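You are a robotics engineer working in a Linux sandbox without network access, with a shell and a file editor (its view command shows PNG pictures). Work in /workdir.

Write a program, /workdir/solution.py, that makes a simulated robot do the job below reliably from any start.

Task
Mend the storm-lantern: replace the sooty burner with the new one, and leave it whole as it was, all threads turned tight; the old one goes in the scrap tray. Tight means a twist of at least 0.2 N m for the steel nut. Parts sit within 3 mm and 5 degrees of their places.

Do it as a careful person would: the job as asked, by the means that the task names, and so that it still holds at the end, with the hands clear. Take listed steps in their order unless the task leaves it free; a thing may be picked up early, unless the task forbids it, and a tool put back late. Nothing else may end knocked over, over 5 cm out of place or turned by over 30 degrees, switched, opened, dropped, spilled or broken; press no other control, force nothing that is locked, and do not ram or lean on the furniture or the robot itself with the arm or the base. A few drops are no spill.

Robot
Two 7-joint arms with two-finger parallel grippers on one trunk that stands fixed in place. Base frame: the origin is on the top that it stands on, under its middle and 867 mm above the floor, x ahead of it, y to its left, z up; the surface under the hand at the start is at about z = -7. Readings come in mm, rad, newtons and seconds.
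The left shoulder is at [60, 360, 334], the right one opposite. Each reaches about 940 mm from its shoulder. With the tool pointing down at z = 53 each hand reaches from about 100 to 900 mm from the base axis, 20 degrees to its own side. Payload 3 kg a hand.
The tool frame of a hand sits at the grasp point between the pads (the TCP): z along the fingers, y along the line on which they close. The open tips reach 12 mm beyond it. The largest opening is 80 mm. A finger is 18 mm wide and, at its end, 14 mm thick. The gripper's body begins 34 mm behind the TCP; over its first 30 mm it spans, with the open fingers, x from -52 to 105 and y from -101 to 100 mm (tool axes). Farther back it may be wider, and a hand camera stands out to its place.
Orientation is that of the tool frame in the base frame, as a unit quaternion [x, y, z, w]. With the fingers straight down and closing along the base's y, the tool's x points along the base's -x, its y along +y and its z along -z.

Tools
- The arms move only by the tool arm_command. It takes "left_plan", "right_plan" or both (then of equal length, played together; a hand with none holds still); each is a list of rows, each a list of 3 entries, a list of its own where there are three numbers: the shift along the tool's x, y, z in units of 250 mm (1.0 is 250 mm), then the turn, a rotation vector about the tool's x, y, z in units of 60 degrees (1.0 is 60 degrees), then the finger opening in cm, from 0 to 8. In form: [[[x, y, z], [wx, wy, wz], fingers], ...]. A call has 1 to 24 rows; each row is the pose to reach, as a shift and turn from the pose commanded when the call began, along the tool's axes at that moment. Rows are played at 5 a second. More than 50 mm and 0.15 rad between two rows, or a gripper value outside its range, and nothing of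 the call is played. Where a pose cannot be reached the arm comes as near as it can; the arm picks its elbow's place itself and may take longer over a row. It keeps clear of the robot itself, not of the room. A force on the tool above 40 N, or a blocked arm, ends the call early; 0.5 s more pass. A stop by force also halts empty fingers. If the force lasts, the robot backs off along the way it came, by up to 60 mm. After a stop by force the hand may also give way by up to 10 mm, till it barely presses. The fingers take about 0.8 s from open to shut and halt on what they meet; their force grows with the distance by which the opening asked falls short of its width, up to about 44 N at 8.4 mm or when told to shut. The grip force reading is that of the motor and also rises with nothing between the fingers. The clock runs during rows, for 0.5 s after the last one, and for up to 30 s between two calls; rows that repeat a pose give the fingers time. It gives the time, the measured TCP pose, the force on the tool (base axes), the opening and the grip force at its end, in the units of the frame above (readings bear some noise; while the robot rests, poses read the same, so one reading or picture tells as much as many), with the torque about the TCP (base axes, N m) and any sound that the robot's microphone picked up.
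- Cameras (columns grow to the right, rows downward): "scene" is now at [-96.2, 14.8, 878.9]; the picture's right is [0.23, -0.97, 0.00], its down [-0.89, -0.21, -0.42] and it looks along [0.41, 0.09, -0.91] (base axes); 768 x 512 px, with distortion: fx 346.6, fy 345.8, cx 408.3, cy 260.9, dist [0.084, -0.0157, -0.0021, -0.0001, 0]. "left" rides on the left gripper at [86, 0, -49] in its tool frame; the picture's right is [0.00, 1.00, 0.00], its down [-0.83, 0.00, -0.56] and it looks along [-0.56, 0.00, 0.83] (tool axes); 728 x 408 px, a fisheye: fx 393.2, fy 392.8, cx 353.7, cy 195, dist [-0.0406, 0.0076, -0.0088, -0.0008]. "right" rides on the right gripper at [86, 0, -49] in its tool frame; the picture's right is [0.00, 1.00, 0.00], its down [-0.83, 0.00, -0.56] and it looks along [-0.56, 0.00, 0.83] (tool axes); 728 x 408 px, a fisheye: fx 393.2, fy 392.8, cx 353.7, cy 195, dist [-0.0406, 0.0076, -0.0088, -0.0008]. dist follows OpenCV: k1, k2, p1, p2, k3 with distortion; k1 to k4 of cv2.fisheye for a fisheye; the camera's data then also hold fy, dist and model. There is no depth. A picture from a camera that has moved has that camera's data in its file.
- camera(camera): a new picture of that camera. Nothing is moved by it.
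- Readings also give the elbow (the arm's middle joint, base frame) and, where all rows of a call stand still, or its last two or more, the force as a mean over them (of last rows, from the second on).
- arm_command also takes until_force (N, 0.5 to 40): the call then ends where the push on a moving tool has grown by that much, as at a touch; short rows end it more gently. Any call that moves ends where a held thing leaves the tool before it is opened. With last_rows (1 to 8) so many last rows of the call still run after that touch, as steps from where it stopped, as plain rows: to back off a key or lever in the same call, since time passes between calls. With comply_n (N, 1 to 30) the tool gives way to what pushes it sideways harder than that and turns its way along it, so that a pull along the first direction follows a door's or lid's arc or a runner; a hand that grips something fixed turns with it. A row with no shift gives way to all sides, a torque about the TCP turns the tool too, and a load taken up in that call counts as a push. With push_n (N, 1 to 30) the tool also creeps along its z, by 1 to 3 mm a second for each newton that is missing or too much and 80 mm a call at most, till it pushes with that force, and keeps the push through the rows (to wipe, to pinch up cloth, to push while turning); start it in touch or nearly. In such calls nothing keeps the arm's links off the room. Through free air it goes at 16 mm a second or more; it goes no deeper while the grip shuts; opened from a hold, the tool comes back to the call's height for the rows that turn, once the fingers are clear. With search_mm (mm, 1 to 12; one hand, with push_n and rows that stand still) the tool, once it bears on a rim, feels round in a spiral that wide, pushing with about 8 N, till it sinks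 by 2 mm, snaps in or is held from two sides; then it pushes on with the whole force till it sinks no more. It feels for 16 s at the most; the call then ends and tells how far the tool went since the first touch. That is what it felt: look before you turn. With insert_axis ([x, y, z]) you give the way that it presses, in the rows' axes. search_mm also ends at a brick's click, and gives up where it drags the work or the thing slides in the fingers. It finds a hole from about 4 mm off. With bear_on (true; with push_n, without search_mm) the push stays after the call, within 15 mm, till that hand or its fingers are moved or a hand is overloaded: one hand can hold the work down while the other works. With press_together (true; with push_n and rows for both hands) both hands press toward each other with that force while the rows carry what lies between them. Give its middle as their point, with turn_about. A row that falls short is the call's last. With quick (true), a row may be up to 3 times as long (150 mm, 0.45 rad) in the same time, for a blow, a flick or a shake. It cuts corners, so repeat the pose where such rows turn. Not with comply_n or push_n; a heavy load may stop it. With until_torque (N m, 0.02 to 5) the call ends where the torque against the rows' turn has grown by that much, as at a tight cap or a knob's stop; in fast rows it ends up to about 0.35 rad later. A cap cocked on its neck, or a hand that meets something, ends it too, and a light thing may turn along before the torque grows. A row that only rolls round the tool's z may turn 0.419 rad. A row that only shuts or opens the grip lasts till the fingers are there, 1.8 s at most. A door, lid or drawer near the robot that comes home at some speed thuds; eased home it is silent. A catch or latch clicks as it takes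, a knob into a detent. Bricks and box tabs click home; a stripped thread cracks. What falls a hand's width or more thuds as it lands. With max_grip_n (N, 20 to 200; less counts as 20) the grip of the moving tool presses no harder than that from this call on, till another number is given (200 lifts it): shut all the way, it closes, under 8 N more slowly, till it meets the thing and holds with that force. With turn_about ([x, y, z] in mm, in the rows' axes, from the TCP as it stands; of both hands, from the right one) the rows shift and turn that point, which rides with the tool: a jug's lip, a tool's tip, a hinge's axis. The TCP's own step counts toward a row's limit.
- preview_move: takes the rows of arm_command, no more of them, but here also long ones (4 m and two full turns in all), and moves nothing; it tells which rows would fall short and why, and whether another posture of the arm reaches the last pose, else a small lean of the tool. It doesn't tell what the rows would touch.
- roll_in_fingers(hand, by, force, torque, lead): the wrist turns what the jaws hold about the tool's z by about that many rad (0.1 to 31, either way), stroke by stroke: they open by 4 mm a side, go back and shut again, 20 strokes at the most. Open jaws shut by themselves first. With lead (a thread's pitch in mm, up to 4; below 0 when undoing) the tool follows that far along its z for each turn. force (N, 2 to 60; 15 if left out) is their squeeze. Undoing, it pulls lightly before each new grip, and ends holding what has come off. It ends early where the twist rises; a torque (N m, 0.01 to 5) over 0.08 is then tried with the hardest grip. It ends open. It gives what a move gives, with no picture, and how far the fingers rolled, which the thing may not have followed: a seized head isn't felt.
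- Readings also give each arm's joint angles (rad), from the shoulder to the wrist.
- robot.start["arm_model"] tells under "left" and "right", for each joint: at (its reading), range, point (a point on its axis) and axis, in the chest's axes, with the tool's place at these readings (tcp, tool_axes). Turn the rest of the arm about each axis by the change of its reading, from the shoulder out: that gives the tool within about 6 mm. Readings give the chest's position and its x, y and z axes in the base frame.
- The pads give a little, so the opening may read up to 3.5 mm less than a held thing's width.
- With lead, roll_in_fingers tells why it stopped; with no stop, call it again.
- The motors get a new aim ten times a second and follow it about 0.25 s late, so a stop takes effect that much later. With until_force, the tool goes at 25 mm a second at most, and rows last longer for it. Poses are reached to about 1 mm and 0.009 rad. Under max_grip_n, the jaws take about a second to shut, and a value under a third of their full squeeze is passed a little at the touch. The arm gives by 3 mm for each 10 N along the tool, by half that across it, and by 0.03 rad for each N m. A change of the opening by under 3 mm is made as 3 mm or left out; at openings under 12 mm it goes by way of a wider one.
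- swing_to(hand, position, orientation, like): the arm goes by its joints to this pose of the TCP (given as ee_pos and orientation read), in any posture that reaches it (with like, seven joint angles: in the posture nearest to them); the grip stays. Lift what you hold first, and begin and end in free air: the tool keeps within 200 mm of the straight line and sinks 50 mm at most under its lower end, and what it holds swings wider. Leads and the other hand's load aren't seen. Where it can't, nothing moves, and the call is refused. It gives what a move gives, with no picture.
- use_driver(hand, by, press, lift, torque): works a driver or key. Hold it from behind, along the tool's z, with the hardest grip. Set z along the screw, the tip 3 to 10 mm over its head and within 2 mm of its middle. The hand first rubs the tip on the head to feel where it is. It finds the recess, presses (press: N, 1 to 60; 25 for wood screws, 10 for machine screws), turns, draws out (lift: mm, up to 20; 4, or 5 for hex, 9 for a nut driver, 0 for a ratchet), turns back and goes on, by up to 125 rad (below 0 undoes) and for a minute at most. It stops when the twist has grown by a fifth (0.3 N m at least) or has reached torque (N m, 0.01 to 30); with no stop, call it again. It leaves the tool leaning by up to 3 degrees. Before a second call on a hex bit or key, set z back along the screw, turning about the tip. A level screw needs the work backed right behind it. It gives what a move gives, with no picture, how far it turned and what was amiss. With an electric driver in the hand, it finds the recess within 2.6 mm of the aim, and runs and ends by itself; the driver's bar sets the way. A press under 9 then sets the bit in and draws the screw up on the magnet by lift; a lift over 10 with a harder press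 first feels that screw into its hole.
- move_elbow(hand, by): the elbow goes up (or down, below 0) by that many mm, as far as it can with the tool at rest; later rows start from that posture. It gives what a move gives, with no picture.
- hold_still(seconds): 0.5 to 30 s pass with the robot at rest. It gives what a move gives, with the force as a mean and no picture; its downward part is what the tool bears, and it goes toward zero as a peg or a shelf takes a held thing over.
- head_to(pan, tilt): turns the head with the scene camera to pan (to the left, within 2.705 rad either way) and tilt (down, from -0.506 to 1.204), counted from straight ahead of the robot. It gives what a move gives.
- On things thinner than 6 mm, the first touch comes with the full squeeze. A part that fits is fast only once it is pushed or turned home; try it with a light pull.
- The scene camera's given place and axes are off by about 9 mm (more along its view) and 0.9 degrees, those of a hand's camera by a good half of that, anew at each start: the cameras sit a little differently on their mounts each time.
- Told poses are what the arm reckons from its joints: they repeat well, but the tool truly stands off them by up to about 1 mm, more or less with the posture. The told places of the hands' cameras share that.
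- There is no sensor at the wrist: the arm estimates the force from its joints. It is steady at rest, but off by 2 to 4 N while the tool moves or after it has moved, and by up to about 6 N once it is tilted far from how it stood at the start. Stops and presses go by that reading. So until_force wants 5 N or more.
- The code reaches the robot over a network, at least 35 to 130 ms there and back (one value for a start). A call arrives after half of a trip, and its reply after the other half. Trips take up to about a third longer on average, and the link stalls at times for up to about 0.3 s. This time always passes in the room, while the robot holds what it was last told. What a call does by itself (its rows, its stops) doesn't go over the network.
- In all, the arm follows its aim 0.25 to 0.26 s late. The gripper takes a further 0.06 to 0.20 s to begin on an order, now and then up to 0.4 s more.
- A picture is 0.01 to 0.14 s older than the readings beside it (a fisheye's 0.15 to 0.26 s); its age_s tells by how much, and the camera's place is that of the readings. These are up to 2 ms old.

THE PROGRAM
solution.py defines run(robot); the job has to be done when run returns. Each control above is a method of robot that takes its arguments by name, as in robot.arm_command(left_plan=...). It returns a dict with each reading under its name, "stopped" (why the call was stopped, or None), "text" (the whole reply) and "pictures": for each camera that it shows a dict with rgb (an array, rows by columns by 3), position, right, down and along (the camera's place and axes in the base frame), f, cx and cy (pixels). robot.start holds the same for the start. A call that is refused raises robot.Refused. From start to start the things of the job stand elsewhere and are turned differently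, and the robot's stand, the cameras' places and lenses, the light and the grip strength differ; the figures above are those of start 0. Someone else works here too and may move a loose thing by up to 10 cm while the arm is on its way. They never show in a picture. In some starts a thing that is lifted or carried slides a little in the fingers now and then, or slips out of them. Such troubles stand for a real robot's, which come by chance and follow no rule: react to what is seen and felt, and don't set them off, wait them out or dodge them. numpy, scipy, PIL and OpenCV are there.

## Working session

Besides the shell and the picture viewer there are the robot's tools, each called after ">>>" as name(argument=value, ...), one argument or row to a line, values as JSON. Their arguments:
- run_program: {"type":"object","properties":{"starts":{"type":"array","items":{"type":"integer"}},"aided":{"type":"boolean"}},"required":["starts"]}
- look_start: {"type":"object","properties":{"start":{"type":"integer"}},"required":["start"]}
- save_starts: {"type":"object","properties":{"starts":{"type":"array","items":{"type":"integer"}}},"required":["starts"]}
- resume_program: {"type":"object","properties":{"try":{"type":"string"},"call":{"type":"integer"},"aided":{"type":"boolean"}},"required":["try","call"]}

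Start 0 reads:
clock: 0.0
left_ee_pos: [464.6, 422.1, 445.7]
left_orientation: [0.0, 1.0, 0.0, 0.0]
left_wrist_force: [0.0, 0.0, 0.0]
left_ft_torque: [0.0, 0.0, 0.0]
left_grip_width: 80.0
left_finger_force: 0.0
left_joint angles: [-0.056, -0.478, -0.079, 2.258, -0.037, 1.361, -0.117]
left_elbow: [-13.0, 362.8, 651.9]
right_ee_pos: [484.6, -17.7, 394.4]
right_orientation: [0.0, 1.0, 0.0, 0.0]
right_wrist_force: [0.0, 0.0, 0.0]
right_ft_torque: [0.0, 0.0, -0.01]
right_grip_width: 80.0
right_finger_force: 0.0
right_joint angles: [0.571, -0.045, 0.106, 1.96, 0.005, 1.227, 0.675]
right_elbow: [111.9, -316.0, 652.9]
chest position: [0.1, -0.1, 333.8]
chest axes: [[1.0, -0.0001, 0.0], [0.0001, 1.0, 0.0], [0.0, 0.0, 1.0]]
head pan, tilt: [0.227, 1.141]
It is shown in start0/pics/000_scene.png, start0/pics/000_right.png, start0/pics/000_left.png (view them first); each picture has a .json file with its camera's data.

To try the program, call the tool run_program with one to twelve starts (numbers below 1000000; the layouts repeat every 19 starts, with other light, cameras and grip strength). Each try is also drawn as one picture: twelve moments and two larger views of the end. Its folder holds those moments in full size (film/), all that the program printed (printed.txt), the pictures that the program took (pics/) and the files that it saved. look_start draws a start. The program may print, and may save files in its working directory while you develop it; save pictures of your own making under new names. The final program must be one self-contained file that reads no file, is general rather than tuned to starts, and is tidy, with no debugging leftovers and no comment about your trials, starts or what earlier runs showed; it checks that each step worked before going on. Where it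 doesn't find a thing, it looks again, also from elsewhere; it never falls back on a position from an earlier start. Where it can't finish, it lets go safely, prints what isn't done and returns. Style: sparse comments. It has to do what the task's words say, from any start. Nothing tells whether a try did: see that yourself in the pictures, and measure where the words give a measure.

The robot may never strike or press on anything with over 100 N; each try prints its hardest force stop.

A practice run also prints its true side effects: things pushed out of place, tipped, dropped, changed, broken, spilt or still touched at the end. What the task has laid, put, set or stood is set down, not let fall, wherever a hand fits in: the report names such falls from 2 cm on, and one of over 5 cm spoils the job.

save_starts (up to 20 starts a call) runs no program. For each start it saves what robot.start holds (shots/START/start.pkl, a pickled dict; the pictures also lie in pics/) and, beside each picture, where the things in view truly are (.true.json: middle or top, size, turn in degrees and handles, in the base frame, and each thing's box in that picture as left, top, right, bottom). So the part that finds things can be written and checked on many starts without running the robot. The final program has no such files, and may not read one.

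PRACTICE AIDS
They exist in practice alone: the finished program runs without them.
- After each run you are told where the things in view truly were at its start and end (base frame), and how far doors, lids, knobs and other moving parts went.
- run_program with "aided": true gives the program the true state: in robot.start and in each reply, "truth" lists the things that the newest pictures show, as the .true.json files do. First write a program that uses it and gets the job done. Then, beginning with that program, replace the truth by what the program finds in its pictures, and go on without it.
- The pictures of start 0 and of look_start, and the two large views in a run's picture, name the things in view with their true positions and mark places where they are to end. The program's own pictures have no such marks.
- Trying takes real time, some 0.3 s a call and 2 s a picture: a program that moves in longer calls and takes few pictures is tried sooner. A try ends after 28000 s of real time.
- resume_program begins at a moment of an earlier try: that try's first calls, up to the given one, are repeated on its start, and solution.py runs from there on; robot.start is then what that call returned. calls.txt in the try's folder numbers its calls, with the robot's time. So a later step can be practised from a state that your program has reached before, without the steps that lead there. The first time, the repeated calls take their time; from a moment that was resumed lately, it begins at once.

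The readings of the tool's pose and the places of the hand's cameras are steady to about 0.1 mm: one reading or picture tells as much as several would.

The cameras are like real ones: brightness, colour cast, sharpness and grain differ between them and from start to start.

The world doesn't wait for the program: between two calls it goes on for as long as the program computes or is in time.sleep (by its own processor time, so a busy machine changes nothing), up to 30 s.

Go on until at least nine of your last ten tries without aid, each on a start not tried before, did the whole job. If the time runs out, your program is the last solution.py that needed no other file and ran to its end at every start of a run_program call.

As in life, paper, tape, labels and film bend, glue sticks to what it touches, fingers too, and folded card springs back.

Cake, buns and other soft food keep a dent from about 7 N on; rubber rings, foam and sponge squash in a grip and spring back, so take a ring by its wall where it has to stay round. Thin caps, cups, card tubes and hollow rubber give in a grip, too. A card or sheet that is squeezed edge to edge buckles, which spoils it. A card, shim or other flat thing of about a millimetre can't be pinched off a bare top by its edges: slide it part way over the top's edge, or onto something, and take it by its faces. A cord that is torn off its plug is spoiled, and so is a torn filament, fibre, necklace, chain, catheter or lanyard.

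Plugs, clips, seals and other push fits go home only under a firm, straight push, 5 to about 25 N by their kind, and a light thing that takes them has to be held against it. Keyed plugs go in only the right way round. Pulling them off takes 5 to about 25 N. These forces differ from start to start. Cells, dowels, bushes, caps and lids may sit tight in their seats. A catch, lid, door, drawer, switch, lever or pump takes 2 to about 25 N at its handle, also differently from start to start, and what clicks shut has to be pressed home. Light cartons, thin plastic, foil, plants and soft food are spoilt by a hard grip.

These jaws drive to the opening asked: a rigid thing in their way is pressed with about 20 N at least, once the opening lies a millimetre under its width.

```bash
cd /workdir && ls -laR . | head -50 && cat start0/pics/*.json; nproc; python3 -V; pip list 2>/dev/null
```

```text
.:
total 16
drwxr-xr-x  4 agent agent 4096 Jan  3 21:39 .
drwxr-xr-x 22 root  root  4096 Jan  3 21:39 ..
drwxr-xr-x  2 agent agent 4096 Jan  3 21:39 pics
drwxr-xr-x  3 agent agent 4096 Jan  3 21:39 start0

./pics:
total 8
drwxr-xr-x 2 agent agent 4096 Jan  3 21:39 .
drwxr-xr-x 4 agent agent 4096 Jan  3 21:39 ..

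./start0:
total 12
drwxr-xr-x 3 agent agent 4096 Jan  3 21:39 .
drwxr-xr-x 4 agent agent 4096 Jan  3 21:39 ..
drwxr-xr-x 2 agent agent 4096 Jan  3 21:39 pics

./start0/pics:
total 1508
drwxr-xr-x 2 agent agent   4096 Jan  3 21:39 .
drwxr-xr-x 3 agent agent   4096 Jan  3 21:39 ..
-rw-r--r-- 1 agent agent    272 Jan  1  1970 000_left.json
-rw-r--r-- 1 agent agent 467890 Jan  1  1970 000_left.png
-rw-r--r-- 1 agent agent    269 Jan  1  1970 000_right.json
-rw-r--r-- 1 agent agent 402565 Jan  1  1970 000_right.png
-rw-r--r-- 1 agent agent    272 Jan  1  1970 000_scene.json
-rw-r--r-- 1 agent agent 643815 Jan  1  1970 000_scene.png
{"position": [377.8, 422.2, 495.1], "right": [0.0004, 1.0, -0.0001], "down": [0.8272, -0.0002, 0.5618], "along": [0.5618, -0.0003, -0.8272], "f": 393.2, "cx": 353.7, "cy": 195.0, "fy": 392.8, "dist": [-0.0406, 0.0076, -0.0088, -0.0008], "model": "fisheye", "age_s": 0.213}{"position": [398.9, -17.6, 443.6], "right": [0.0017, 1.0, 0.0003], "down": [0.8271, -0.0016, 0.562], "along": [0.562, -0.0008, -0.8271], "f": 393.2, "cx": 353.7, "cy": 195.0, "fy": 392.8, "dist": [-0.0406, 0.0076, -0.0088, -0.0008], "model": "fisheye", "age_s": 0.232}{"position": [-96.2, 14.8, 878.9], "right": [0.2256, -0.9742, 0.0], "down": [-0.886, -0.2052, -0.4158], "along": [0.4051, 0.0938, -0.9094], "f": 346.6, "cx": 408.3, "cy": 260.9, "fy": 345.8, "dist": [0.084, -0.0157, -0.0021, -0.0001, 0], "model": "radial", "age_s": 0.015}2
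Python 3.13.15
```

View /workdir/start0/pics/000_scene.png

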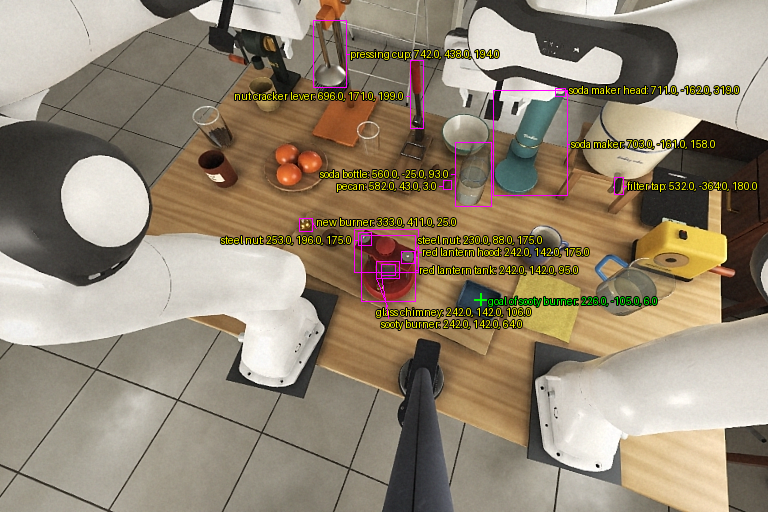

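View /workdir/start0/pics/000_right.png

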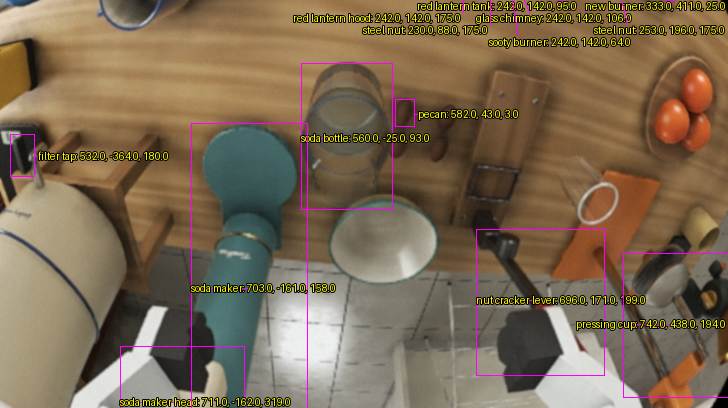

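View /workdir/start0/pics/000_left.png

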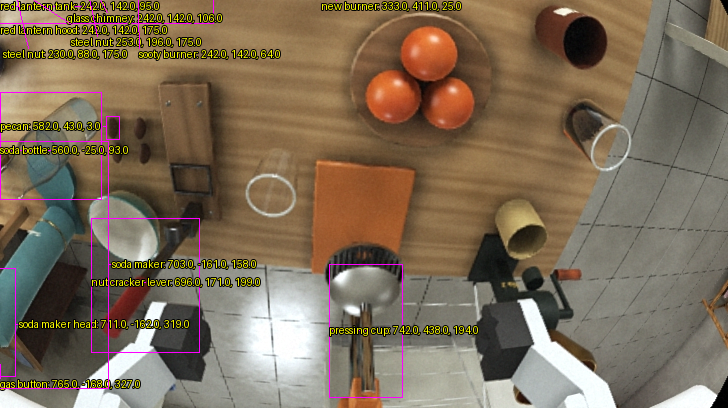

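>>> save_starts(
  starts=[0,1,2,3,4,5,6,7,8,9,10,11,12,13,14,15,16,17,18],
)

```text
shots/0: start.pkl, pics/000_scene.true.json, pics/000_right.true.json, pics/000_left.true.json
shots/1: start.pkl, pics/000_scene.true.json, pics/000_right.true.json, pics/000_left.true.json
shots/2: start.pkl, pics/000_scene.true.json, pics/000_right.true.json, pics/000_left.true.json
shots/3: start.pkl, pics/000_scene.true.json, pics/000_right.true.json, pics/000_left.true.json
shots/4: start.pkl, pics/000_scene.true.json, pics/000_right.true.json, pics/000_left.true.json
shots/5: start.pkl, pics/000_scene.true.json, pics/000_right.true.json, pics/000_left.true.json
shots/6: start.pkl, pics/000_scene.true.json, pics/000_right.true.json, pics/000_left.true.json
shots/7: start.pkl, pics/000_scene.true.json, pics/000_right.true.json, pics/000_left.true.json
shots/8: start.pkl, pics/000_scene.true.json, pics/000_right.true.json, pics/000_left.true.json
shots/9: start.pkl, pics/000_scene.true.json, pics/000_right.true.json, pics/000_left.true.json
shots/10: start.pkl, pics/000_scene.true.json, pics/000_right.true.json, pics/000_left.true.json
shots/11: start.pkl, pics/000_scene.true.json, pics/000_right.true.json, pics/000_left.true.json
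shots/12: start.pkl, pics/000_scene.true.json, pics/000_right.true.json, pics/000_left.true.json
shots/13: start.pkl, pics/000_scene.true.json, pics/000_right.true.json, pics/000_left.true.json
shots/14: start.pkl, pics/000_scene.true.json, pics/000_right.true.json, pics/000_left.true.json
shots/15: start.pkl, pics/000_scene.true.json, pics/000_right.true.json, pics/000_left.true.json
shots/16: start.pkl, pics/000_scene.true.json, pics/000_right.true.json, pics/000_left.true.json
shots/17: start.pkl, pics/000_scene.true.json, pics/000_right.true.json, pics/000_left.true.json
shots/18: start.pkl, pics/000_scene.true.json, pics/000_right.true.json, pics/000_left.true.json
```

```bash
cd /workdir && ls shots/0 shots/0/pics; cat shots/0/pics/000_scene.true.json; echo; python3 -c "
import pickle,numpy as np,cv2,scipy
print(np.__version__,cv2.__version__,scipy.__version__)
d=pickle.load(open('shots/0/start.pkl','rb'))
for k,v in d.items():
    if k=='pictures':
        for c,p in v.items(): print(c,{a:(b if a!='rgb' else b.shape) for a,b in p.items()})
    else: print(k,':',v)
"; python3 -c "import torch" ; python3 -c "import sklearn"; python3 -c "import matplotlib"; free -g; which gcc g++
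```

```text
shots/0:
pics
start.pkl

shots/0/pics:
000_left.json
000_left.png
000_left.true.json
000_right.json
000_right.png
000_right.true.json
000_scene.json
000_scene.png
000_scene.true.json
{"time_s": 0.0, "things": [{"name": "red lantern tank", "centre": [242.0, 142.0, 95.0], "size": [144.0, 144.0, 185.0], "yaw": -102.0, "tilt": 0, "foot_top_z": [2.0, 187.0], "box": [361, 235, 415, 301]}, {"name": "new burner", "centre": [333.0, 411.0, 25.0], "size": [34.0, 34.0, 46.0], "yaw": -168.0, "tilt": 0, "foot_top_z": [2.0, 48.0], "box": [299, 218, 312, 231]}, {"name": "glass chimney", "centre": [242.0, 142.0, 106.0], "size": [56.0, 55.0, 110.0], "yaw": -102.0, "tilt": 0, "foot_top_z": [51.0, 161.0], "box": [376, 261, 399, 278]}, {"name": "red lantern hood", "centre": [242.0, 142.0, 175.0], "size": [138.0, 66.0, 43.0], "yaw": -102.0, "tilt": 0, "foot_top_z": [153.0, 196.0], "box": [354, 229, 418, 272]}, {"name": "steel nut", "centre": [253.0, 196.0, 175.0], "size": [27.0, 27.0, 15.0], "yaw": -102.0, "tilt": 0, "foot_top_z": [167.0, 182.0], "box": [358, 232, 371, 245]}, {"name": "steel nut", "centre": [230.0, 88.0, 175.0], "size": [27.0, 27.0, 15.0], "yaw": -102.0, "tilt": 0, "foot_top_z": [167.0, 182.0], "box": [401, 251, 414, 263]}, {"name": "sooty burner", "centre": [242.0, 142.0, 64.0], "size": [34.0, 34.0, 46.0], "yaw": -102.0, "tilt": 0, "foot_top_z": [41.0, 87.0], "box": [381, 264, 395, 275]}, {"name": "scrap", "top": [226.0, -105.0, 6.0], "size": [94.0, 74.0], "yaw": -102.0}, {"name": "soda maker head", "centre": [711.0, -162.0, 319.0], "handles": [[700.0, -161.0, 377.0]], "moves": "turns", "axis": [0.11, 0.99, 0.0], "pivot": [728.0, -164.0, 268.0], "now": 80.0, "shut_open": [0.0, 80.0], "box": [555, 88, 565, 96]}, {"name": "soda bottle", "centre": [560.0, -25.0, 93.0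], "size": [80.0, 76.0, 200.0], "yaw": -96.0, "tilt": 0, "foot_top_z": [-7.0, 193.0], "box": [455, 142, 491, 206]}, {"name": "gas button", "centre": [765.0, -168.0, 327.0], "handles": [[765.0, -168.0, 331.0]], "moves": "slides", "axis": [0.0, 0.0, -1.0], "now": -0.0, "shut_open": [0.0, 5.0]}, {"name": "nut cracker lever", "centre": [696.0, 171.0, 199.0], "handles": [[680.0, 173.0, 267.0]], "moves": "turns", "axis": [-0.11, -0.99, 0.0], "pivot": [737.0, 167.0, 55.0], "now": -75.0, "shut_open": [-75.0, 4.0], "box": [410, 60, 423, 128]}, {"name": "pressing cup", "centre": [742.0, 438.0, 194.0], "moves": "slides", "axis": [0.0, 0.0, -1.0], "now": 82.0, "shut_open": [0.0, 82.0], "box": [313, 20, 346, 87]}, {"name": "soda maker", "centre": [703.0, -161.0, 158.0], "size": [132.0, 206.0, 330.0], "yaw": -96.0, "tilt": 0, "foot_top_z": [-7.0, 323.0], "box": [493, 90, 567, 195]}, {"name": "pecan", "centre": [582.0, 43.0, 3.0], "size": [38.0, 21.0, 21.0], "yaw": -16.0, "tilt": 0, "foot_top_z": [-7.0, 14.0], "box": [443, 180, 451, 189]}, {"name": "filter tap", "centre": [532.0, -364.0, 180.0], "handles": [[526.0, -363.0, 182.0]], "moves": "turns", "axis": [0.0, 0.0, 1.0], "pivot": [546.0, -365.0, 173.0], "now": 0.0, "shut_open": [0.0, 90.0], "box": [614, 177, 623, 194]}]}
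2.3.5 4.12.0 1.16.1
stopped : None
text : clock: 0.0
left_ee_pos: [464.6, 422.1, 445.7]
left_orientation: [0.0, 1.0, 0.0, 0.0]
left_wrist_force: [0.0, 0.0, 0.0]
left_ft_torque: [0.0, 0.0, 0.0]
left_grip_width: 80.0
left_finger_force: 0.0
left_joint angles: [-0.056, -0.478, -0.079, 2.258, -0.037, 1.361, -0.117]
left_elbow: [-13.0, 362.8, 651.9]
right_ee_pos: [484.6, -17.7, 394.4]
right_orientation: [0.0, 1.0, 0.0, 0.0]
right_wrist_force: [0.0, 0.0, 0.0]
right_ft_torque: [0.0, 0.0, -0.01]
right_grip_width: 80.0
right_finger_force: 0.0
right_joint angles: [0.571, -0.045, 0.106, 1.96, 0.005, 1.227, 0.675]
right_elbow: [111.9, -316.0, 652.9]
chest position: [0.1, -0.1, 333.8]
chest axes: [[1.0, -0.0001, 0.0], [0.0001, 1.0, 0.0], [0.0, 0.0, 1.0]]
head pan, tilt: [0.227, 1.141]
clock : 0.0
left_ee_pos : [464.6, 422.1, 445.7]
left_orientation : [0.0, 1.0, 0.0, 0.0]
left_wrist_force : [0.0, 0.0, 0.0]
left_ft_torque : [0.0, 0.0, 0.0]
left_grip_width : 80.0
left_finger_force : 0.0
left_joint angles : [-0.056, -0.478, -0.079, 2.258, -0.037, 1.361, -0.117]
left_elbow : [-13.0, 362.8, 651.9]
right_ee_pos : [484.6, -17.7, 394.4]
right_orientation : [0.0, 1.0, 0.0, 0.0]
right_wrist_force : [0.0, 0.0, 0.0]
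right_ft_torque : [0.0, 0.0, -0.01]
right_grip_width : 80.0
right_finger_force : 0.0
right_joint angles : [0.571, -0.045, 0.106, 1.96, 0.005, 1.227, 0.675]
right_elbow : [111.9, -316.0, 652.9]
chest position : [0.1, -0.1, 333.8]
chest axes : [[1.0, -0.0001, 0.0], [0.0001, 1.0, 0.0], [0.0, 0.0, 1.0]]
head pan, tilt : [0.227, 1.141]
scene {'position': array([-96.2,  14.8, 878.9]), 'right': array([ 0.2256, -0.9742,  0.    ]), 'down': array([-0.886 , -0.2052, -0.4158]), 'along': array([ 0.4051,  0.0938, -0.9094]), 'f': 346.6, 'cx': 408.3, 'cy': 260.9, 'fy': 345.8, 'dist': array([ 0.084 , -0.0157, -0.0021, -0.0001,  0.    ]), 'model': 'radial', 'age_s': 0.015, 'rgb': (512, 768, 3)}
right {'position': array([398.9, -17.6, 443.6]), 'right': array([1.7e-03, 1.0e+00, 3.0e-04]), 'down': array([ 0.8271, -0.0016,  0.562 ]), 'along': array([ 5.620e-01, -8.000e-04, -8.271e-01]), 'f': 393.2, 'cx': 353.7, 'cy': 195.0, 'fy': 392.8, 'dist': array([-0.0406,  0.0076, -0.0088, -0.0008]), 'model': 'fisheye', 'age_s': 0.232, 'rgb': (408, 728, 3)}
left {'position': array([377.8, 422.2, 495.1]), 'right': array([ 4.e-04,  1.e+00, -1.e-04]), 'down': array([ 8.272e-01, -2.000e-04,  5.618e-01]), 'along': array([ 5.618e-01, -3.000e-04, -8.272e-01]), 'f': 393.2, 'cx': 353.7, 'cy': 195.0, 'fy': 392.8, 'dist': array([-0.0406,  0.0076, -0.0088, -0.0008]), 'model': 'fisheye', 'age_s': 0.213, 'rgb': (408, 728, 3)}
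arm_model : {'left': {'at': [-0.05568, -0.47787, -0.07924, 2.25811, -0.03683, 1.36048, -0.11764], 'range': [[-2.86234, 2.86234], [-1.72788, 1.72788], [-2.86234, 2.86234], [0.10472, 3.03687], [-2.86234, 2.86234], [-0.57596, 3.12414], [-3.64774, 2.07694]], 'point': [[60.0, 360.0, 0.0], [60.0, 360.0, 0.0], [-85.1, 351.9, 280.6], [-12.6, 362.5, 318.5], [377.1, 411.9, 318.8], [377.1, 411.9, 318.8], [464.4, 422.2, 211.8]], 'axis': [[0.0, 0.0, -1.0], [-0.0556, 0.9985, 0.0], [0.4593, 0.0256, -0.8879], [-0.1256, 0.9914, -0.0364], [-0.9711, -0.1154, 0.209], [-0.118, 0.993, -0.0004], [0.0002, 0.0004, 1.0]], 'slides': [False, False, False, False, False, False, False], 'tcp': [464.4, 422.2, 111.8], 'tool_axes': [[-1.0, -0.0007, 0.0002], [-0.0007, 1.0, -0.0004], [-0.0002, -0.0004, -1.0]]}, 'right': {'at': [0.57072, -0.04538, 0.10559, 1.95983, 0.00489, 1.22714, 0.67527], 'range': [[-2.86234, 2.86234], [-1.72788, 1.72788], [-2.86234, 2.86234], [0.10472, 3.03687], [-2.86234, 2.86234], [-0.57596, 3.12414], [-3.64774, 2.07694]], 'point': [[60.0, -360.0, 0.0], [60.0, -360.0, 0.0], [47.9, -367.8, 315.7], [112.2, -316.2, 319.4], [416.0, -72.7, 267.7], [416.0, -72.7, 267.7], [484.7, -17.7, 160.6]], 'axis': [[0.0, 0.0, 1.0], [-0.5403, 0.8415, 0.0], [-0.0382, -0.0246, 0.999], [-0.6259, 0.7799, -0.0048], [0.7353, 0.588, -0.3371], [-0.6246, 0.781, -0.0001], [0.0, -0.0002, -1.0]], 'slides': [False, False, False, False, False, False, False], 'tcp': [484.7, -17.8, 60.6], 'tool_axes': [[-1.0, 0.0006, 0.0], [0.0006, 1.0, -0.0002], [0.0, -0.0002, -1.0]]}}
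               total        used        free      shared  buff/cache   available
Mem:               3           0           3           0           0           3
Swap:              0           0           0Traceback (most recent call last):
  File "<string>", line 1, in <module>
    import torch
ModuleNotFoundError: No module named 'torch'
Traceback (most recent call last):
  File "<string>", line 1, in <module>
    import sklearn
ModuleNotFoundError: No module named 'sklearn'
Traceback (most recent call last):
  File "<string>", line 1, in <module>
    import matplotlib
ModuleNotFoundError: No module named 'matplotlib'
which: no gcc in (/usr/local/sbin:/usr/local/bin:/usr/sbin:/usr/bin:/sbin:/bin)
which: no g++ in (/usr/local/sbin:/usr/local/bin:/usr/sbin:/usr/bin:/sbin:/bin)
```

```bash
cd /workdir && cat > summ.py <<'E'
import json,pickle,numpy as np,sys
for s in range(19):
    t=json.load(open(f'shots/{s}/pics/000_scene.true.json'))['things']
    d=pickle.load(open(f'shots/{s}/start.pkl','rb'))
    print('==',s,'L',d['left_ee_pos'],'R',d['right_ee_pos'],'head',d['head pan, tilt'],d['pictures']['scene']['position'], d['chest position'], d['arm_model']['left']['point'][0])
    for x in t:
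        if x['name'] in('red lantern tank','new burner','glass chimney','red lantern hood','steel nut','sooty burner','scrap') or 'lantern' in x['name'] or 'nut' in x['name'].split():
            print('   ',x['name'],x.get('centre',x.get('top')),x.get('size'),x.get('yaw'),x.get('foot_top_z'))
    print('    others:',[x['name'] for x in t[8:]])
E
python3 summ.py
```

```text
== 0 L [464.6, 422.1, 445.7] R [484.6, -17.7, 394.4] head [0.227, 1.141] [-96.2  14.8 878.9] [0.1, -0.1, 333.8] [60.0, 360.0, 0.0]
    red lantern tank [242.0, 142.0, 95.0] [144.0, 144.0, 185.0] -102.0 [2.0, 187.0]
    new burner [333.0, 411.0, 25.0] [34.0, 34.0, 46.0] -168.0 [2.0, 48.0]
    glass chimney [242.0, 142.0, 106.0] [56.0, 55.0, 110.0] -102.0 [51.0, 161.0]
    red lantern hood [242.0, 142.0, 175.0] [138.0, 66.0, 43.0] -102.0 [153.0, 196.0]
    steel nut [253.0, 196.0, 175.0] [27.0, 27.0, 15.0] -102.0 [167.0, 182.0]
    steel nut [230.0, 88.0, 175.0] [27.0, 27.0, 15.0] -102.0 [167.0, 182.0]
    sooty burner [242.0, 142.0, 64.0] [34.0, 34.0, 46.0] -102.0 [41.0, 87.0]
    scrap [226.0, -105.0, 6.0] [94.0, 74.0] -102.0 None
    nut cracker lever [696.0, 171.0, 199.0] None None None
    others: ['soda maker head', 'soda bottle', 'gas button', 'nut cracker lever', 'pressing cup', 'soda maker', 'pecan', 'filter tap']
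== 1 L [561.8, 133.5, 450.5] R [466.8, -385.6, 358.0] head [-0.059, 1.14] [-93.3  -3.9 876.5] [0.1, 0.3, 334.0] [60.0, 360.0, 0.0]
    red lantern tank [248.0, -30.0, 99.0] [144.0, 144.0, 185.0] -102.0 [6.0, 192.0]
    new burner [302.0, 185.0, 29.0] [34.0, 34.0, 46.0] -39.0 [6.0, 52.0]
    glass chimney [248.0, -30.0, 110.0] [56.0, 55.0, 110.0] -102.0 [55.0, 165.0]
    red lantern hood [248.0, -30.0, 179.0] [138.0, 66.0, 43.0] -102.0 [158.0, 201.0]
    steel nut [259.0, 24.0, 179.0] [27.0, 27.0, 15.0] -102.0 [172.0, 187.0]
    steel nut [237.0, -84.0, 179.0] [27.0, 27.0, 15.0] -102.0 [172.0, 187.0]
    sooty burner [248.0, -30.0, 68.0] [34.0, 34.0, 46.0] -102.0 [45.0, 91.0]
    scrap [240.0, -207.0, 10.0] [94.0, 74.0] -110.0 None
    nut cracker lever [660.0, 17.0, 204.0] None None None
    others: ['filter tap', 'nut cracker lever', 'soda maker head', 'pressing cup', 'filter top', 'mug', 'soda bottle', 'gas button']
== 2 L [524.4, -22.6, 375.8] R [414.2, -552.9, 374.5] head [-0.147, 1.087] [-90.9 -10.2 882.5] [-0.1, 0.0, 333.9] [60.0, 360.0, 0.0]
    red lantern tank [234.0, -166.0, 98.0] [144.0, 144.0, 185.0] -130.0 [5.0, 191.0]
    new burner [218.0, 16.0, 28.0] [34.0, 34.0, 46.0] 145.0 [5.0, 51.0]
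    glass chimney [234.0, -166.0, 109.0] [56.0, 55.0, 110.0] -130.0 [54.0, 164.0]
    red lantern hood [234.0, -166.0, 178.0] [138.0, 66.0, 43.0] -130.0 [156.0, 199.0]
    steel nut [270.0, -123.0, 178.0] [27.0, 27.0, 15.0] -130.0 [170.0, 185.0]
    steel nut [199.0, -208.0, 178.0] [27.0, 27.0, 15.0] -130.0 [170.0, 185.0]
    sooty burner [234.0, -166.0, 67.0] [34.0, 34.0, 46.0] -130.0 [44.0, 90.0]
    scrap [276.0, -361.0, 9.0] [94.0, 74.0] -88.0 None
    nut cracker lever [675.0, -1.0, 202.0] None None None
    others: ['nut cracker lever', 'filter tap', 'water jug', 'filter top', 'wind-up lamp switch', 'mug', 'soda bottle', 'pressing cup']
== 3 L [378.5, 351.6, 400.9] R [665.4, -157.9, 441.5] head [0.332, 1.134] [-97.5  21.5 879.4] [-0.3, -0.1, 333.9] [60.0, 360.0, 0.0]
    red lantern tank [273.0, 106.0, 94.0] [144.0, 144.0, 185.0] -105.0 [1.0, 187.0]
    new burner [243.0, 342.0, 24.0] [34.0, 34.0, 46.0] -178.0 [1.0, 47.0]
    glass chimney [273.0, 106.0, 105.0] [56.0, 55.0, 110.0] -105.0 [50.0, 160.0]
    red lantern hood [273.0, 106.0, 174.0] [138.0, 66.0, 43.0] -105.0 [152.0, 195.0]
    steel nut [287.0, 159.0, 174.0] [27.0, 27.0, 15.0] -105.0 [166.0, 181.0]
    steel nut [259.0, 53.0, 174.0] [27.0, 27.0, 15.0] -105.0 [166.0, 181.0]
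    sooty burner [273.0, 106.0, 63.0] [34.0, 34.0, 46.0] -105.0 [40.0, 86.0]
    scrap [289.0, -154.0, 5.0] [94.0, 74.0] -94.0 None
    nut cracker lever [674.0, 129.0, 198.0] None None None
    others: ['soda maker head', 'gas button', 'filter top', 'soda maker', 'filter crock', 'nut cracker lever', 'filter tap', 'pressing cup']
== 4 L [434.1, 537.9, 414.8] R [518.5, 10.7, 364.0] head [0.614, 1.185] [-109.4   35.6  876.1] [-0.0, 0.2, 334.0] [60.0, 360.0, 0.0]
    red lantern tank [224.0, 190.0, 98.0] [144.0, 144.0, 185.0] -79.0 [5.0, 190.0]
    new burner [189.0, 366.0, 28.0] [34.0, 34.0, 46.0] -163.0 [5.0, 51.0]
    glass chimney [224.0, 190.0, 109.0] [56.0, 55.0, 110.0] -79.0 [54.0, 164.0]
    red lantern hood [224.0, 190.0, 178.0] [138.0, 66.0, 43.0] -79.0 [156.0, 199.0]
    steel nut [213.0, 244.0, 178.0] [27.0, 27.0, 15.0] -79.0 [170.0, 185.0]
    steel nut [235.0, 136.0, 178.0] [27.0, 27.0, 15.0] -79.0 [170.0, 185.0]
    sooty burner [224.0, 190.0, 67.0] [34.0, 34.0, 46.0] -79.0 [44.0, 90.0]
    scrap [214.0, 3.0, 9.0] [94.0, 74.0] -108.0 None
    nut cracker lever [659.0, 186.0, 202.0] None None None
    others: ['soda maker head', 'nut cracker lever', 'soda bottle', 'gas button', 'pressing cup', 'pecan', 'soda maker', 'pecan']
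== 5 L [497.0, 224.4, 426.4] R [603.3, -192.8, 354.4] head [-0.045, 1.136] [-94.1  -3.  879.3] [-0.1, -0.0, 334.0] [60.0, 360.0, 0.0]
    red lantern tank [258.0, 32.0, 100.0] [144.0, 144.0, 185.0] -114.0 [7.0, 192.0]
    new burner [182.0, 175.0, 30.0] [34.0, 34.0, 46.0] 65.0 [7.0, 53.0]
    glass chimney [258.0, 32.0, 111.0] [56.0, 55.0, 110.0] -114.0 [56.0, 166.0]
    red lantern hood [258.0, 32.0, 180.0] [138.0, 66.0, 43.0] -114.0 [158.0, 201.0]
    steel nut [280.0, 82.0, 180.0] [27.0, 27.0, 15.0] -114.0 [172.0, 187.0]
    steel nut [236.0, -19.0, 180.0] [27.0, 27.0, 15.0] -114.0 [172.0, 187.0]
    sooty burner [258.0, 32.0, 69.0] [34.0, 34.0, 46.0] -114.0 [46.0, 92.0]
    scrap [296.0, -145.0, 11.0] [94.0, 74.0] -91.0 None
    nut cracker lever [654.0, 154.0, 204.0] None None None
    others: ['soda maker head', 'gas button', 'filter top', 'soda maker', 'filter crock', 'filter tap', 'nut cracker lever', 'soda bottle']
== 6 L [483.5, 39.4, 385.2] R [473.3, -447.9, 346.1] head [-0.368, 1.098] [-95.5 -24.8 881.9] [-0.1, 0.0, 334.0] [60.0, 360.0, 0.0]
    red lantern tank [292.0, -80.0, 99.0] [144.0, 144.0, 185.0] -91.0 [6.0, 192.0]
    new burner [214.0, 108.0, 29.0] [34.0, 34.0, 46.0] 67.0 [6.0, 52.0]
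    glass chimney [292.0, -80.0, 110.0] [56.0, 55.0, 110.0] -91.0 [55.0, 165.0]
    red lantern hood [292.0, -80.0, 179.0] [138.0, 66.0, 43.0] -91.0 [158.0, 201.0]
    steel nut [293.0, -25.0, 179.0] [27.0, 27.0, 15.0] -91.0 [172.0, 187.0]
    steel nut [291.0, -135.0, 179.0] [27.0, 27.0, 15.0] -91.0 [172.0, 187.0]
    sooty burner [292.0, -80.0, 68.0] [34.0, 34.0, 46.0] -91.0 [45.0, 91.0]
    scrap [363.0, -280.0, 10.0] [94.0, 74.0] -80.0 None
    nut cracker lever [655.0, 83.0, 204.0] None None None
    others: ['filter tap', 'nut cracker lever', 'mug', 'filter top', 'water jug', 'wind-up lamp switch', 'filter crock', 'wiping cloth']
== 7 L [534.4, -48.3, 368.3] R [401.3, -422.0, 439.7] head [-0.253, 1.155] [-97.7 -16.1 878. ] [0.0, -0.1, 334.0] [60.0, 360.0, 0.0]
    red lantern tank [225.0, -183.0, 97.0] [144.0, 144.0, 185.0] -69.0 [4.0, 189.0]
    new burner [169.0, -20.0, 27.0] [34.0, 34.0, 46.0] -67.0 [4.0, 50.0]
    glass chimney [225.0, -183.0, 108.0] [56.0, 55.0, 110.0] -69.0 [53.0, 163.0]
    red lantern hood [225.0, -183.0, 177.0] [138.0, 66.0, 43.0] -69.0 [155.0, 198.0]
    steel nut [205.0, -132.0, 177.0] [27.0, 27.0, 15.0] -69.0 [169.0, 184.0]
    steel nut [245.0, -235.0, 177.0] [27.0, 27.0, 15.0] -69.0 [169.0, 184.0]
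    sooty burner [225.0, -183.0, 66.0] [34.0, 34.0, 46.0] -69.0 [43.0, 89.0]
    scrap [275.0, -343.0, 8.0] [94.0, 74.0] -83.0 None
    nut cracker lever [639.0, 10.0, 201.0] None None None
    nut cracker [586.0, 3.0, 32.0] [80.0, 240.0, 75.0] -83.0 [-5.0, 70.0]
    others: ['nut cracker lever', 'soda bottle', 'soda maker head', 'filter tap', 'gas button', 'pecan', 'nut cracker', 'pecan']
== 8 L [536.0, 256.7, 369.0] R [522.7, -235.6, 408.0] head [0.054, 1.131] [-93.6   3.6 879.6] [-0.0, 0.0, 334.0] [60.0, 360.0, 0.0]
    red lantern tank [276.0, 38.0, 99.0] [144.0, 144.0, 185.0] -91.0 [6.0, 191.0]
    new burner [171.0, 290.0, 29.0] [34.0, 34.0, 46.0] 152.0 [6.0, 52.0]
    glass chimney [276.0, 38.0, 110.0] [56.0, 55.0, 110.0] -91.0 [55.0, 165.0]
    red lantern hood [276.0, 38.0, 179.0] [138.0, 66.0, 43.0] -91.0 [157.0, 200.0]
    steel nut [276.0, 93.0, 179.0] [27.0, 27.0, 15.0] -91.0 [171.0, 186.0]
    steel nut [275.0, -17.0, 179.0] [27.0, 27.0, 15.0] -91.0 [171.0, 186.0]
    sooty burner [276.0, 38.0, 68.0] [34.0, 34.0, 46.0] -91.0 [45.0, 91.0]
    scrap [331.0, -131.0, 10.0] [94.0, 74.0] -83.0 None
    nut cracker lever [645.0, 214.0, 203.0] None None None
    others: ['nut cracker lever', 'filter top', 'soda maker head', 'filter tap', 'pressing cup', 'gas button', 'filter crock', 'tumbler']
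== 9 L [476.8, -87.4, 398.1] R [345.6, -530.0, 365.9] head [-0.541, 1.203] [-108.3  -31.1  875.1] [-0.0, -0.3, 334.2] [60.0, 360.0, 0.0]
    red lantern tank [219.0, -134.0, 95.0] [144.0, 144.0, 185.0] -65.0 [2.0, 187.0]
    new burner [150.0, 46.0, 25.0] [34.0, 34.0, 46.0] -78.0 [2.0, 48.0]
    glass chimney [219.0, -134.0, 106.0] [56.0, 55.0, 110.0] -65.0 [51.0, 161.0]
    red lantern hood [219.0, -134.0, 175.0] [138.0, 66.0, 43.0] -65.0 [153.0, 196.0]
    steel nut [196.0, -85.0, 175.0] [27.0, 27.0, 15.0] -65.0 [167.0, 182.0]
    steel nut [243.0, -184.0, 175.0] [27.0, 27.0, 15.0] -65.0 [167.0, 182.0]
    sooty burner [219.0, -134.0, 64.0] [34.0, 34.0, 46.0] -65.0 [41.0, 87.0]
    scrap [311.0, -290.0, 6.0] [94.0, 74.0] -148.0 None
    nut cracker lever [638.0, -40.0, 199.0] None None None
    others: ['nut cracker lever', 'mug', 'filter tap', 'wiping cloth', 'soda bottle', 'pressing cup', 'soda maker head', 'water jug']
== 10 L [520.5, -101.5, 437.1] R [381.2, -410.4, 408.3] head [-0.262, 1.122] [-95.2 -17.4 880.2] [-0.1, -0.2, 333.8] [60.0, 360.0, 0.0]
    red lantern tank [238.0, -118.0, 101.0] [144.0, 144.0, 185.0] -83.0 [8.0, 194.0]
    new burner [189.0, 36.0, 31.0] [34.0, 34.0, 46.0] 93.0 [8.0, 54.0]
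    glass chimney [238.0, -118.0, 112.0] [56.0, 55.0, 110.0] -83.0 [57.0, 167.0]
    red lantern hood [238.0, -118.0, 181.0] [138.0, 66.0, 43.0] -83.0 [160.0, 203.0]
    steel nut [232.0, -63.0, 181.0] [27.0, 27.0, 15.0] -83.0 [174.0, 189.0]
    steel nut [244.0, -173.0, 181.0] [27.0, 27.0, 15.0] -83.0 [174.0, 189.0]
    sooty burner [238.0, -118.0, 70.0] [34.0, 34.0, 46.0] -83.0 [47.0, 93.0]
    scrap [282.0, -346.0, 12.0] [94.0, 74.0] -87.0 None
    nut cracker lever [639.0, -45.0, 206.0] None None None
    others: ['nut cracker lever', 'soda maker head', 'filter tap', 'gas button', 'mug', 'soda bottle', 'filter top', 'scrap tray']
== 11 L [466.4, 326.0, 427.4] R [601.3, -188.3, 369.5] head [0.037, 1.138] [-94.2   2.4 879.2] [0.1, -0.1, 333.9] [60.0, 360.0, 0.0]
    red lantern tank [260.0, 55.0, 98.0] [144.0, 144.0, 185.0] -79.0 [5.0, 191.0]
    new burner [366.0, 315.0, 12.0] [34.0, 34.0, 46.0] -12.0 [-16.0, 41.0]
    glass chimney [260.0, 55.0, 109.0] [56.0, 55.0, 110.0] -79.0 [54.0, 164.0]
    red lantern hood [260.0, 55.0, 178.0] [138.0, 66.0, 43.0] -79.0 [156.0, 199.0]
    steel nut [250.0, 109.0, 178.0] [27.0, 27.0, 15.0] -79.0 [170.0, 185.0]
    steel nut [271.0, 1.0, 178.0] [27.0, 27.0, 15.0] -79.0 [170.0, 185.0]
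    sooty burner [260.0, 55.0, 67.0] [34.0, 34.0, 46.0] -79.0 [44.0, 90.0]
    scrap [309.0, -89.0, 9.0] [94.0, 74.0] -84.0 None
    nut cracker lever [642.0, 239.0, 202.0] None None None
    others: ['soda maker head', 'filter top', 'gas button', 'filter tap', 'filter crock', 'nut cracker lever', 'soda maker', 'filter stand']
== 12 L [484.2, -28.7, 374.5] R [391.5, -436.1, 347.0] head [-0.286, 1.145] [-97.4 -18.5 878.7] [-0.0, 0.0, 334.0] [60.0, 360.0, 0.0]
    red lantern tank [237.0, -95.0, 98.0] [144.0, 144.0, 185.0] -56.0 [5.0, 191.0]
    new burner [188.0, 38.0, 28.0] [34.0, 34.0, 46.0] 54.0 [5.0, 51.0]
    glass chimney [237.0, -95.0, 109.0] [56.0, 55.0, 110.0] -56.0 [54.0, 164.0]
    red lantern hood [237.0, -95.0, 178.0] [138.0, 66.0, 43.0] -56.0 [157.0, 200.0]
    steel nut [206.0, -49.0, 178.0] [27.0, 27.0, 15.0] -56.0 [171.0, 186.0]
    steel nut [267.0, -141.0, 178.0] [27.0, 27.0, 15.0] -56.0 [171.0, 186.0]
    sooty burner [237.0, -95.0, 67.0] [34.0, 34.0, 46.0] -56.0 [44.0, 90.0]
    scrap [289.0, -254.0, 9.0] [94.0, 74.0] 78.0 None
    nut cracker lever [680.0, -25.0, 203.0] None None None
    others: ['nut cracker lever', 'mug', 'filter tap', 'pressing cup', 'wiping cloth', 'soda bottle', 'tumbler', 'scrap tray']
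== 13 L [515.1, 123.4, 399.8] R [555.2, -349.8, 374.7] head [-0.169, 1.058] [-88.8 -12.2 884.7] [0.1, 0.0, 334.1] [60.0, 360.0, 0.0]
    red lantern tank [226.0, -2.0, 99.0] [144.0, 144.0, 185.0] -88.0 [7.0, 192.0]
    new burner [170.0, 165.0, 30.0] [34.0, 34.0, 46.0] 41.0 [7.0, 53.0]
    glass chimney [226.0, -2.0, 111.0] [56.0, 55.0, 110.0] -88.0 [56.0, 166.0]
    red lantern hood [226.0, -2.0, 179.0] [138.0, 66.0, 43.0] -88.0 [158.0, 201.0]
    steel nut [224.0, 53.0, 179.0] [27.0, 27.0, 15.0] -88.0 [172.0, 187.0]
    steel nut [228.0, -57.0, 179.0] [27.0, 27.0, 15.0] -88.0 [172.0, 187.0]
    sooty burner [226.0, -2.0, 68.0] [34.0, 34.0, 46.0] -88.0 [45.0, 91.0]
    scrap [270.0, -246.0, 11.0] [94.0, 74.0] -88.0 None
    nut cracker lever [648.0, 65.0, 204.0] None None None
    others: ['soda maker head', 'filter top', 'gas button', 'filter tap', 'nut cracker lever', 'filter crock', 'soda maker', 'pressing cup']
== 14 L [484.2, -32.1, 441.8] R [396.6, -440.8, 372.4] head [-0.026, 1.155] [-95.7  -1.7 878.1] [-0.1, 0.1, 334.0] [60.0, 360.0, 0.0]
    red lantern tank [243.0, -84.0, 96.0] [144.0, 144.0, 185.0] -82.0 [3.0, 189.0]
    new burner [266.0, 148.0, 26.0] [34.0, 34.0, 46.0] -173.0 [3.0, 49.0]
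    glass chimney [243.0, -84.0, 107.0] [56.0, 55.0, 110.0] -82.0 [52.0, 162.0]
    red lantern hood [243.0, -84.0, 176.0] [138.0, 66.0, 43.0] -82.0 [155.0, 198.0]
    steel nut [235.0, -30.0, 176.0] [27.0, 27.0, 15.0] -82.0 [169.0, 184.0]
    steel nut [250.0, -139.0, 176.0] [27.0, 27.0, 15.0] -82.0 [169.0, 184.0]
    sooty burner [243.0, -84.0, 65.0] [34.0, 34.0, 46.0] -82.0 [42.0, 88.0]
    scrap [256.0, -256.0, 7.0] [94.0, 74.0] -91.0 None
    nut cracker lever [651.0, -53.0, 201.0] None None None
    others: ['nut cracker lever', 'filter tap', 'soda maker head', 'mug', 'soda bottle', 'filter top', 'pressing cup', 'gas button']
== 15 L [411.5, 531.4, 364.3] R [668.8, -47.2, 351.3] head [0.147, 1.094] [-91.5  10.1 882. ] [-0.1, 0.1, 334.1] [60.0, 360.0, 0.0]
    red lantern tank [230.0, 151.0, 93.0] [144.0, 144.0, 185.0] -105.0 [0.0, 186.0]
    new burner [366.0, 363.0, 7.0] [34.0, 34.0, 46.0] 18.0 [-21.0, 36.0]
    glass chimney [230.0, 151.0, 104.0] [56.0, 55.0, 110.0] -105.0 [49.0, 159.0]
    red lantern hood [230.0, 151.0, 173.0] [138.0, 66.0, 43.0] -105.0 [151.0, 194.0]
    steel nut [244.0, 205.0, 173.0] [27.0, 27.0, 15.0] -105.0 [165.0, 180.0]
    steel nut [216.0, 98.0, 173.0] [27.0, 27.0, 15.0] -105.0 [165.0, 180.0]
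    sooty burner [230.0, 151.0, 62.0] [34.0, 34.0, 46.0] -105.0 [39.0, 85.0]
    scrap [270.0, -164.0, 4.0] [94.0, 74.0] -89.0 None
    nut cracker lever [680.0, 139.0, 197.0] None None None
    others: ['soda maker head', 'nut cracker lever', 'soda maker', 'soda bottle', 'porridge bowl', 'orange half', 'pecan', 'coffee caddy']
== 16 L [404.7, 426.3, 378.1] R [552.5, 108.5, 376.2] head [0.463, 1.031] [-93.5  33.1 886.6] [-0.1, 0.1, 334.1] [60.0, 360.0, 0.0]
    red lantern tank [293.0, 372.0, 100.0] [144.0, 144.0, 185.0] -96.0 [7.0, 192.0]
    new burner [438.0, 532.0, 21.0] [34.0, 34.0, 46.0] -75.0 [-2.0, 44.0]
    glass chimney [293.0, 372.0, 111.0] [56.0, 55.0, 110.0] -96.0 [56.0, 166.0]
    red lantern hood [293.0, 372.0, 180.0] [138.0, 66.0, 43.0] -96.0 [158.0, 201.0]
    steel nut [299.0, 427.0, 180.0] [27.0, 27.0, 15.0] -96.0 [172.0, 187.0]
    steel nut [287.0, 317.0, 180.0] [27.0, 27.0, 15.0] -96.0 [172.0, 187.0]
    sooty burner [293.0, 372.0, 69.0] [34.0, 34.0, 46.0] -96.0 [46.0, 92.0]
    scrap [302.0, 125.0, 11.0] [94.0, 74.0] -96.0 None
    nut cracker lever [697.0, 330.0, 204.0] None None None
    others: ['soda maker head', 'gas button', 'soda bottle', 'nut cracker lever', 'soda maker', 'filter top', 'filter tap', 'pecan']
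== 17 L [579.5, 129.9, 372.0] R [554.3, -341.9, 375.2] head [0.065, 1.147] [-95.1   4.2 878.6] [-0.2, 0.1, 333.9] [60.0, 360.0, 0.0]
    red lantern tank [250.0, 7.0, 97.0] [144.0, 144.0, 185.0] -67.0 [4.0, 190.0]
    new burner [220.0, 317.0, 27.0] [34.0, 34.0, 46.0] 8.0 [4.0, 50.0]
    glass chimney [250.0, 7.0, 108.0] [56.0, 55.0, 110.0] -67.0 [53.0, 163.0]
    red lantern hood [250.0, 7.0, 177.0] [138.0, 66.0, 43.0] -67.0 [156.0, 199.0]
    steel nut [228.0, 58.0, 177.0] [27.0, 27.0, 15.0] -67.0 [170.0, 185.0]
    steel nut [271.0, -43.0, 177.0] [27.0, 27.0, 15.0] -67.0 [170.0, 185.0]
    sooty burner [250.0, 7.0, 66.0] [34.0, 34.0, 46.0] -67.0 [43.0, 89.0]
    scrap [323.0, -217.0, 8.0] [94.0, 74.0] -81.0 None
    nut cracker lever [639.0, 138.0, 202.0] None None None
    others: ['nut cracker lever', 'filter top', 'filter tap', 'soda maker head', 'filter crock', 'gas button', 'pressing cup', 'filter stand']
== 18 L [493.5, 486.4, 363.3] R [483.2, -45.7, 424.6] head [0.098, 1.152] [-95.6   6.3 878.3] [0.0, 0.3, 333.9] [60.0, 360.0, 0.0]
    red lantern tank [249.0, 109.0, 101.0] [144.0, 144.0, 185.0] -90.0 [8.0, 193.0]
    new burner [279.0, 414.0, 31.0] [34.0, 34.0, 46.0] -107.0 [8.0, 54.0]
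    glass chimney [249.0, 109.0, 112.0] [56.0, 55.0, 110.0] -90.0 [57.0, 167.0]
    red lantern hood [249.0, 109.0, 181.0] [138.0, 66.0, 43.0] -90.0 [159.0, 202.0]
    steel nut [249.0, 164.0, 181.0] [27.0, 27.0, 15.0] -90.0 [173.0, 188.0]
    steel nut [249.0, 54.0, 181.0] [27.0, 27.0, 15.0] -90.0 [173.0, 188.0]
    sooty burner [249.0, 109.0, 70.0] [34.0, 34.0, 46.0] -90.0 [47.0, 93.0]
    scrap [273.0, -91.0, 12.0] [94.0, 74.0] -93.0 None
    nut cracker lever [672.0, 228.0, 205.0] None None None
    others: ['soda maker head', 'pressing cup', 'gas button', 'orange half', 'orange half', 'nut cracker lever', 'filter top', 'soda bottle']
```

```bash
cd /workdir && mkdir -p v && python3 -c "
from PIL import Image
for k in range(5):
    W=Image.new('RGB',(1536,1024))
    for i in range(4):
        s=k*4+i
        if s<19: W.paste(Image.open(f'shots/{s}/pics/000_scene.png'),((i%2)*768,(i//2)*512))
    W.save(f'v/sc{k}.png')
"
```

```text
(no output)
```

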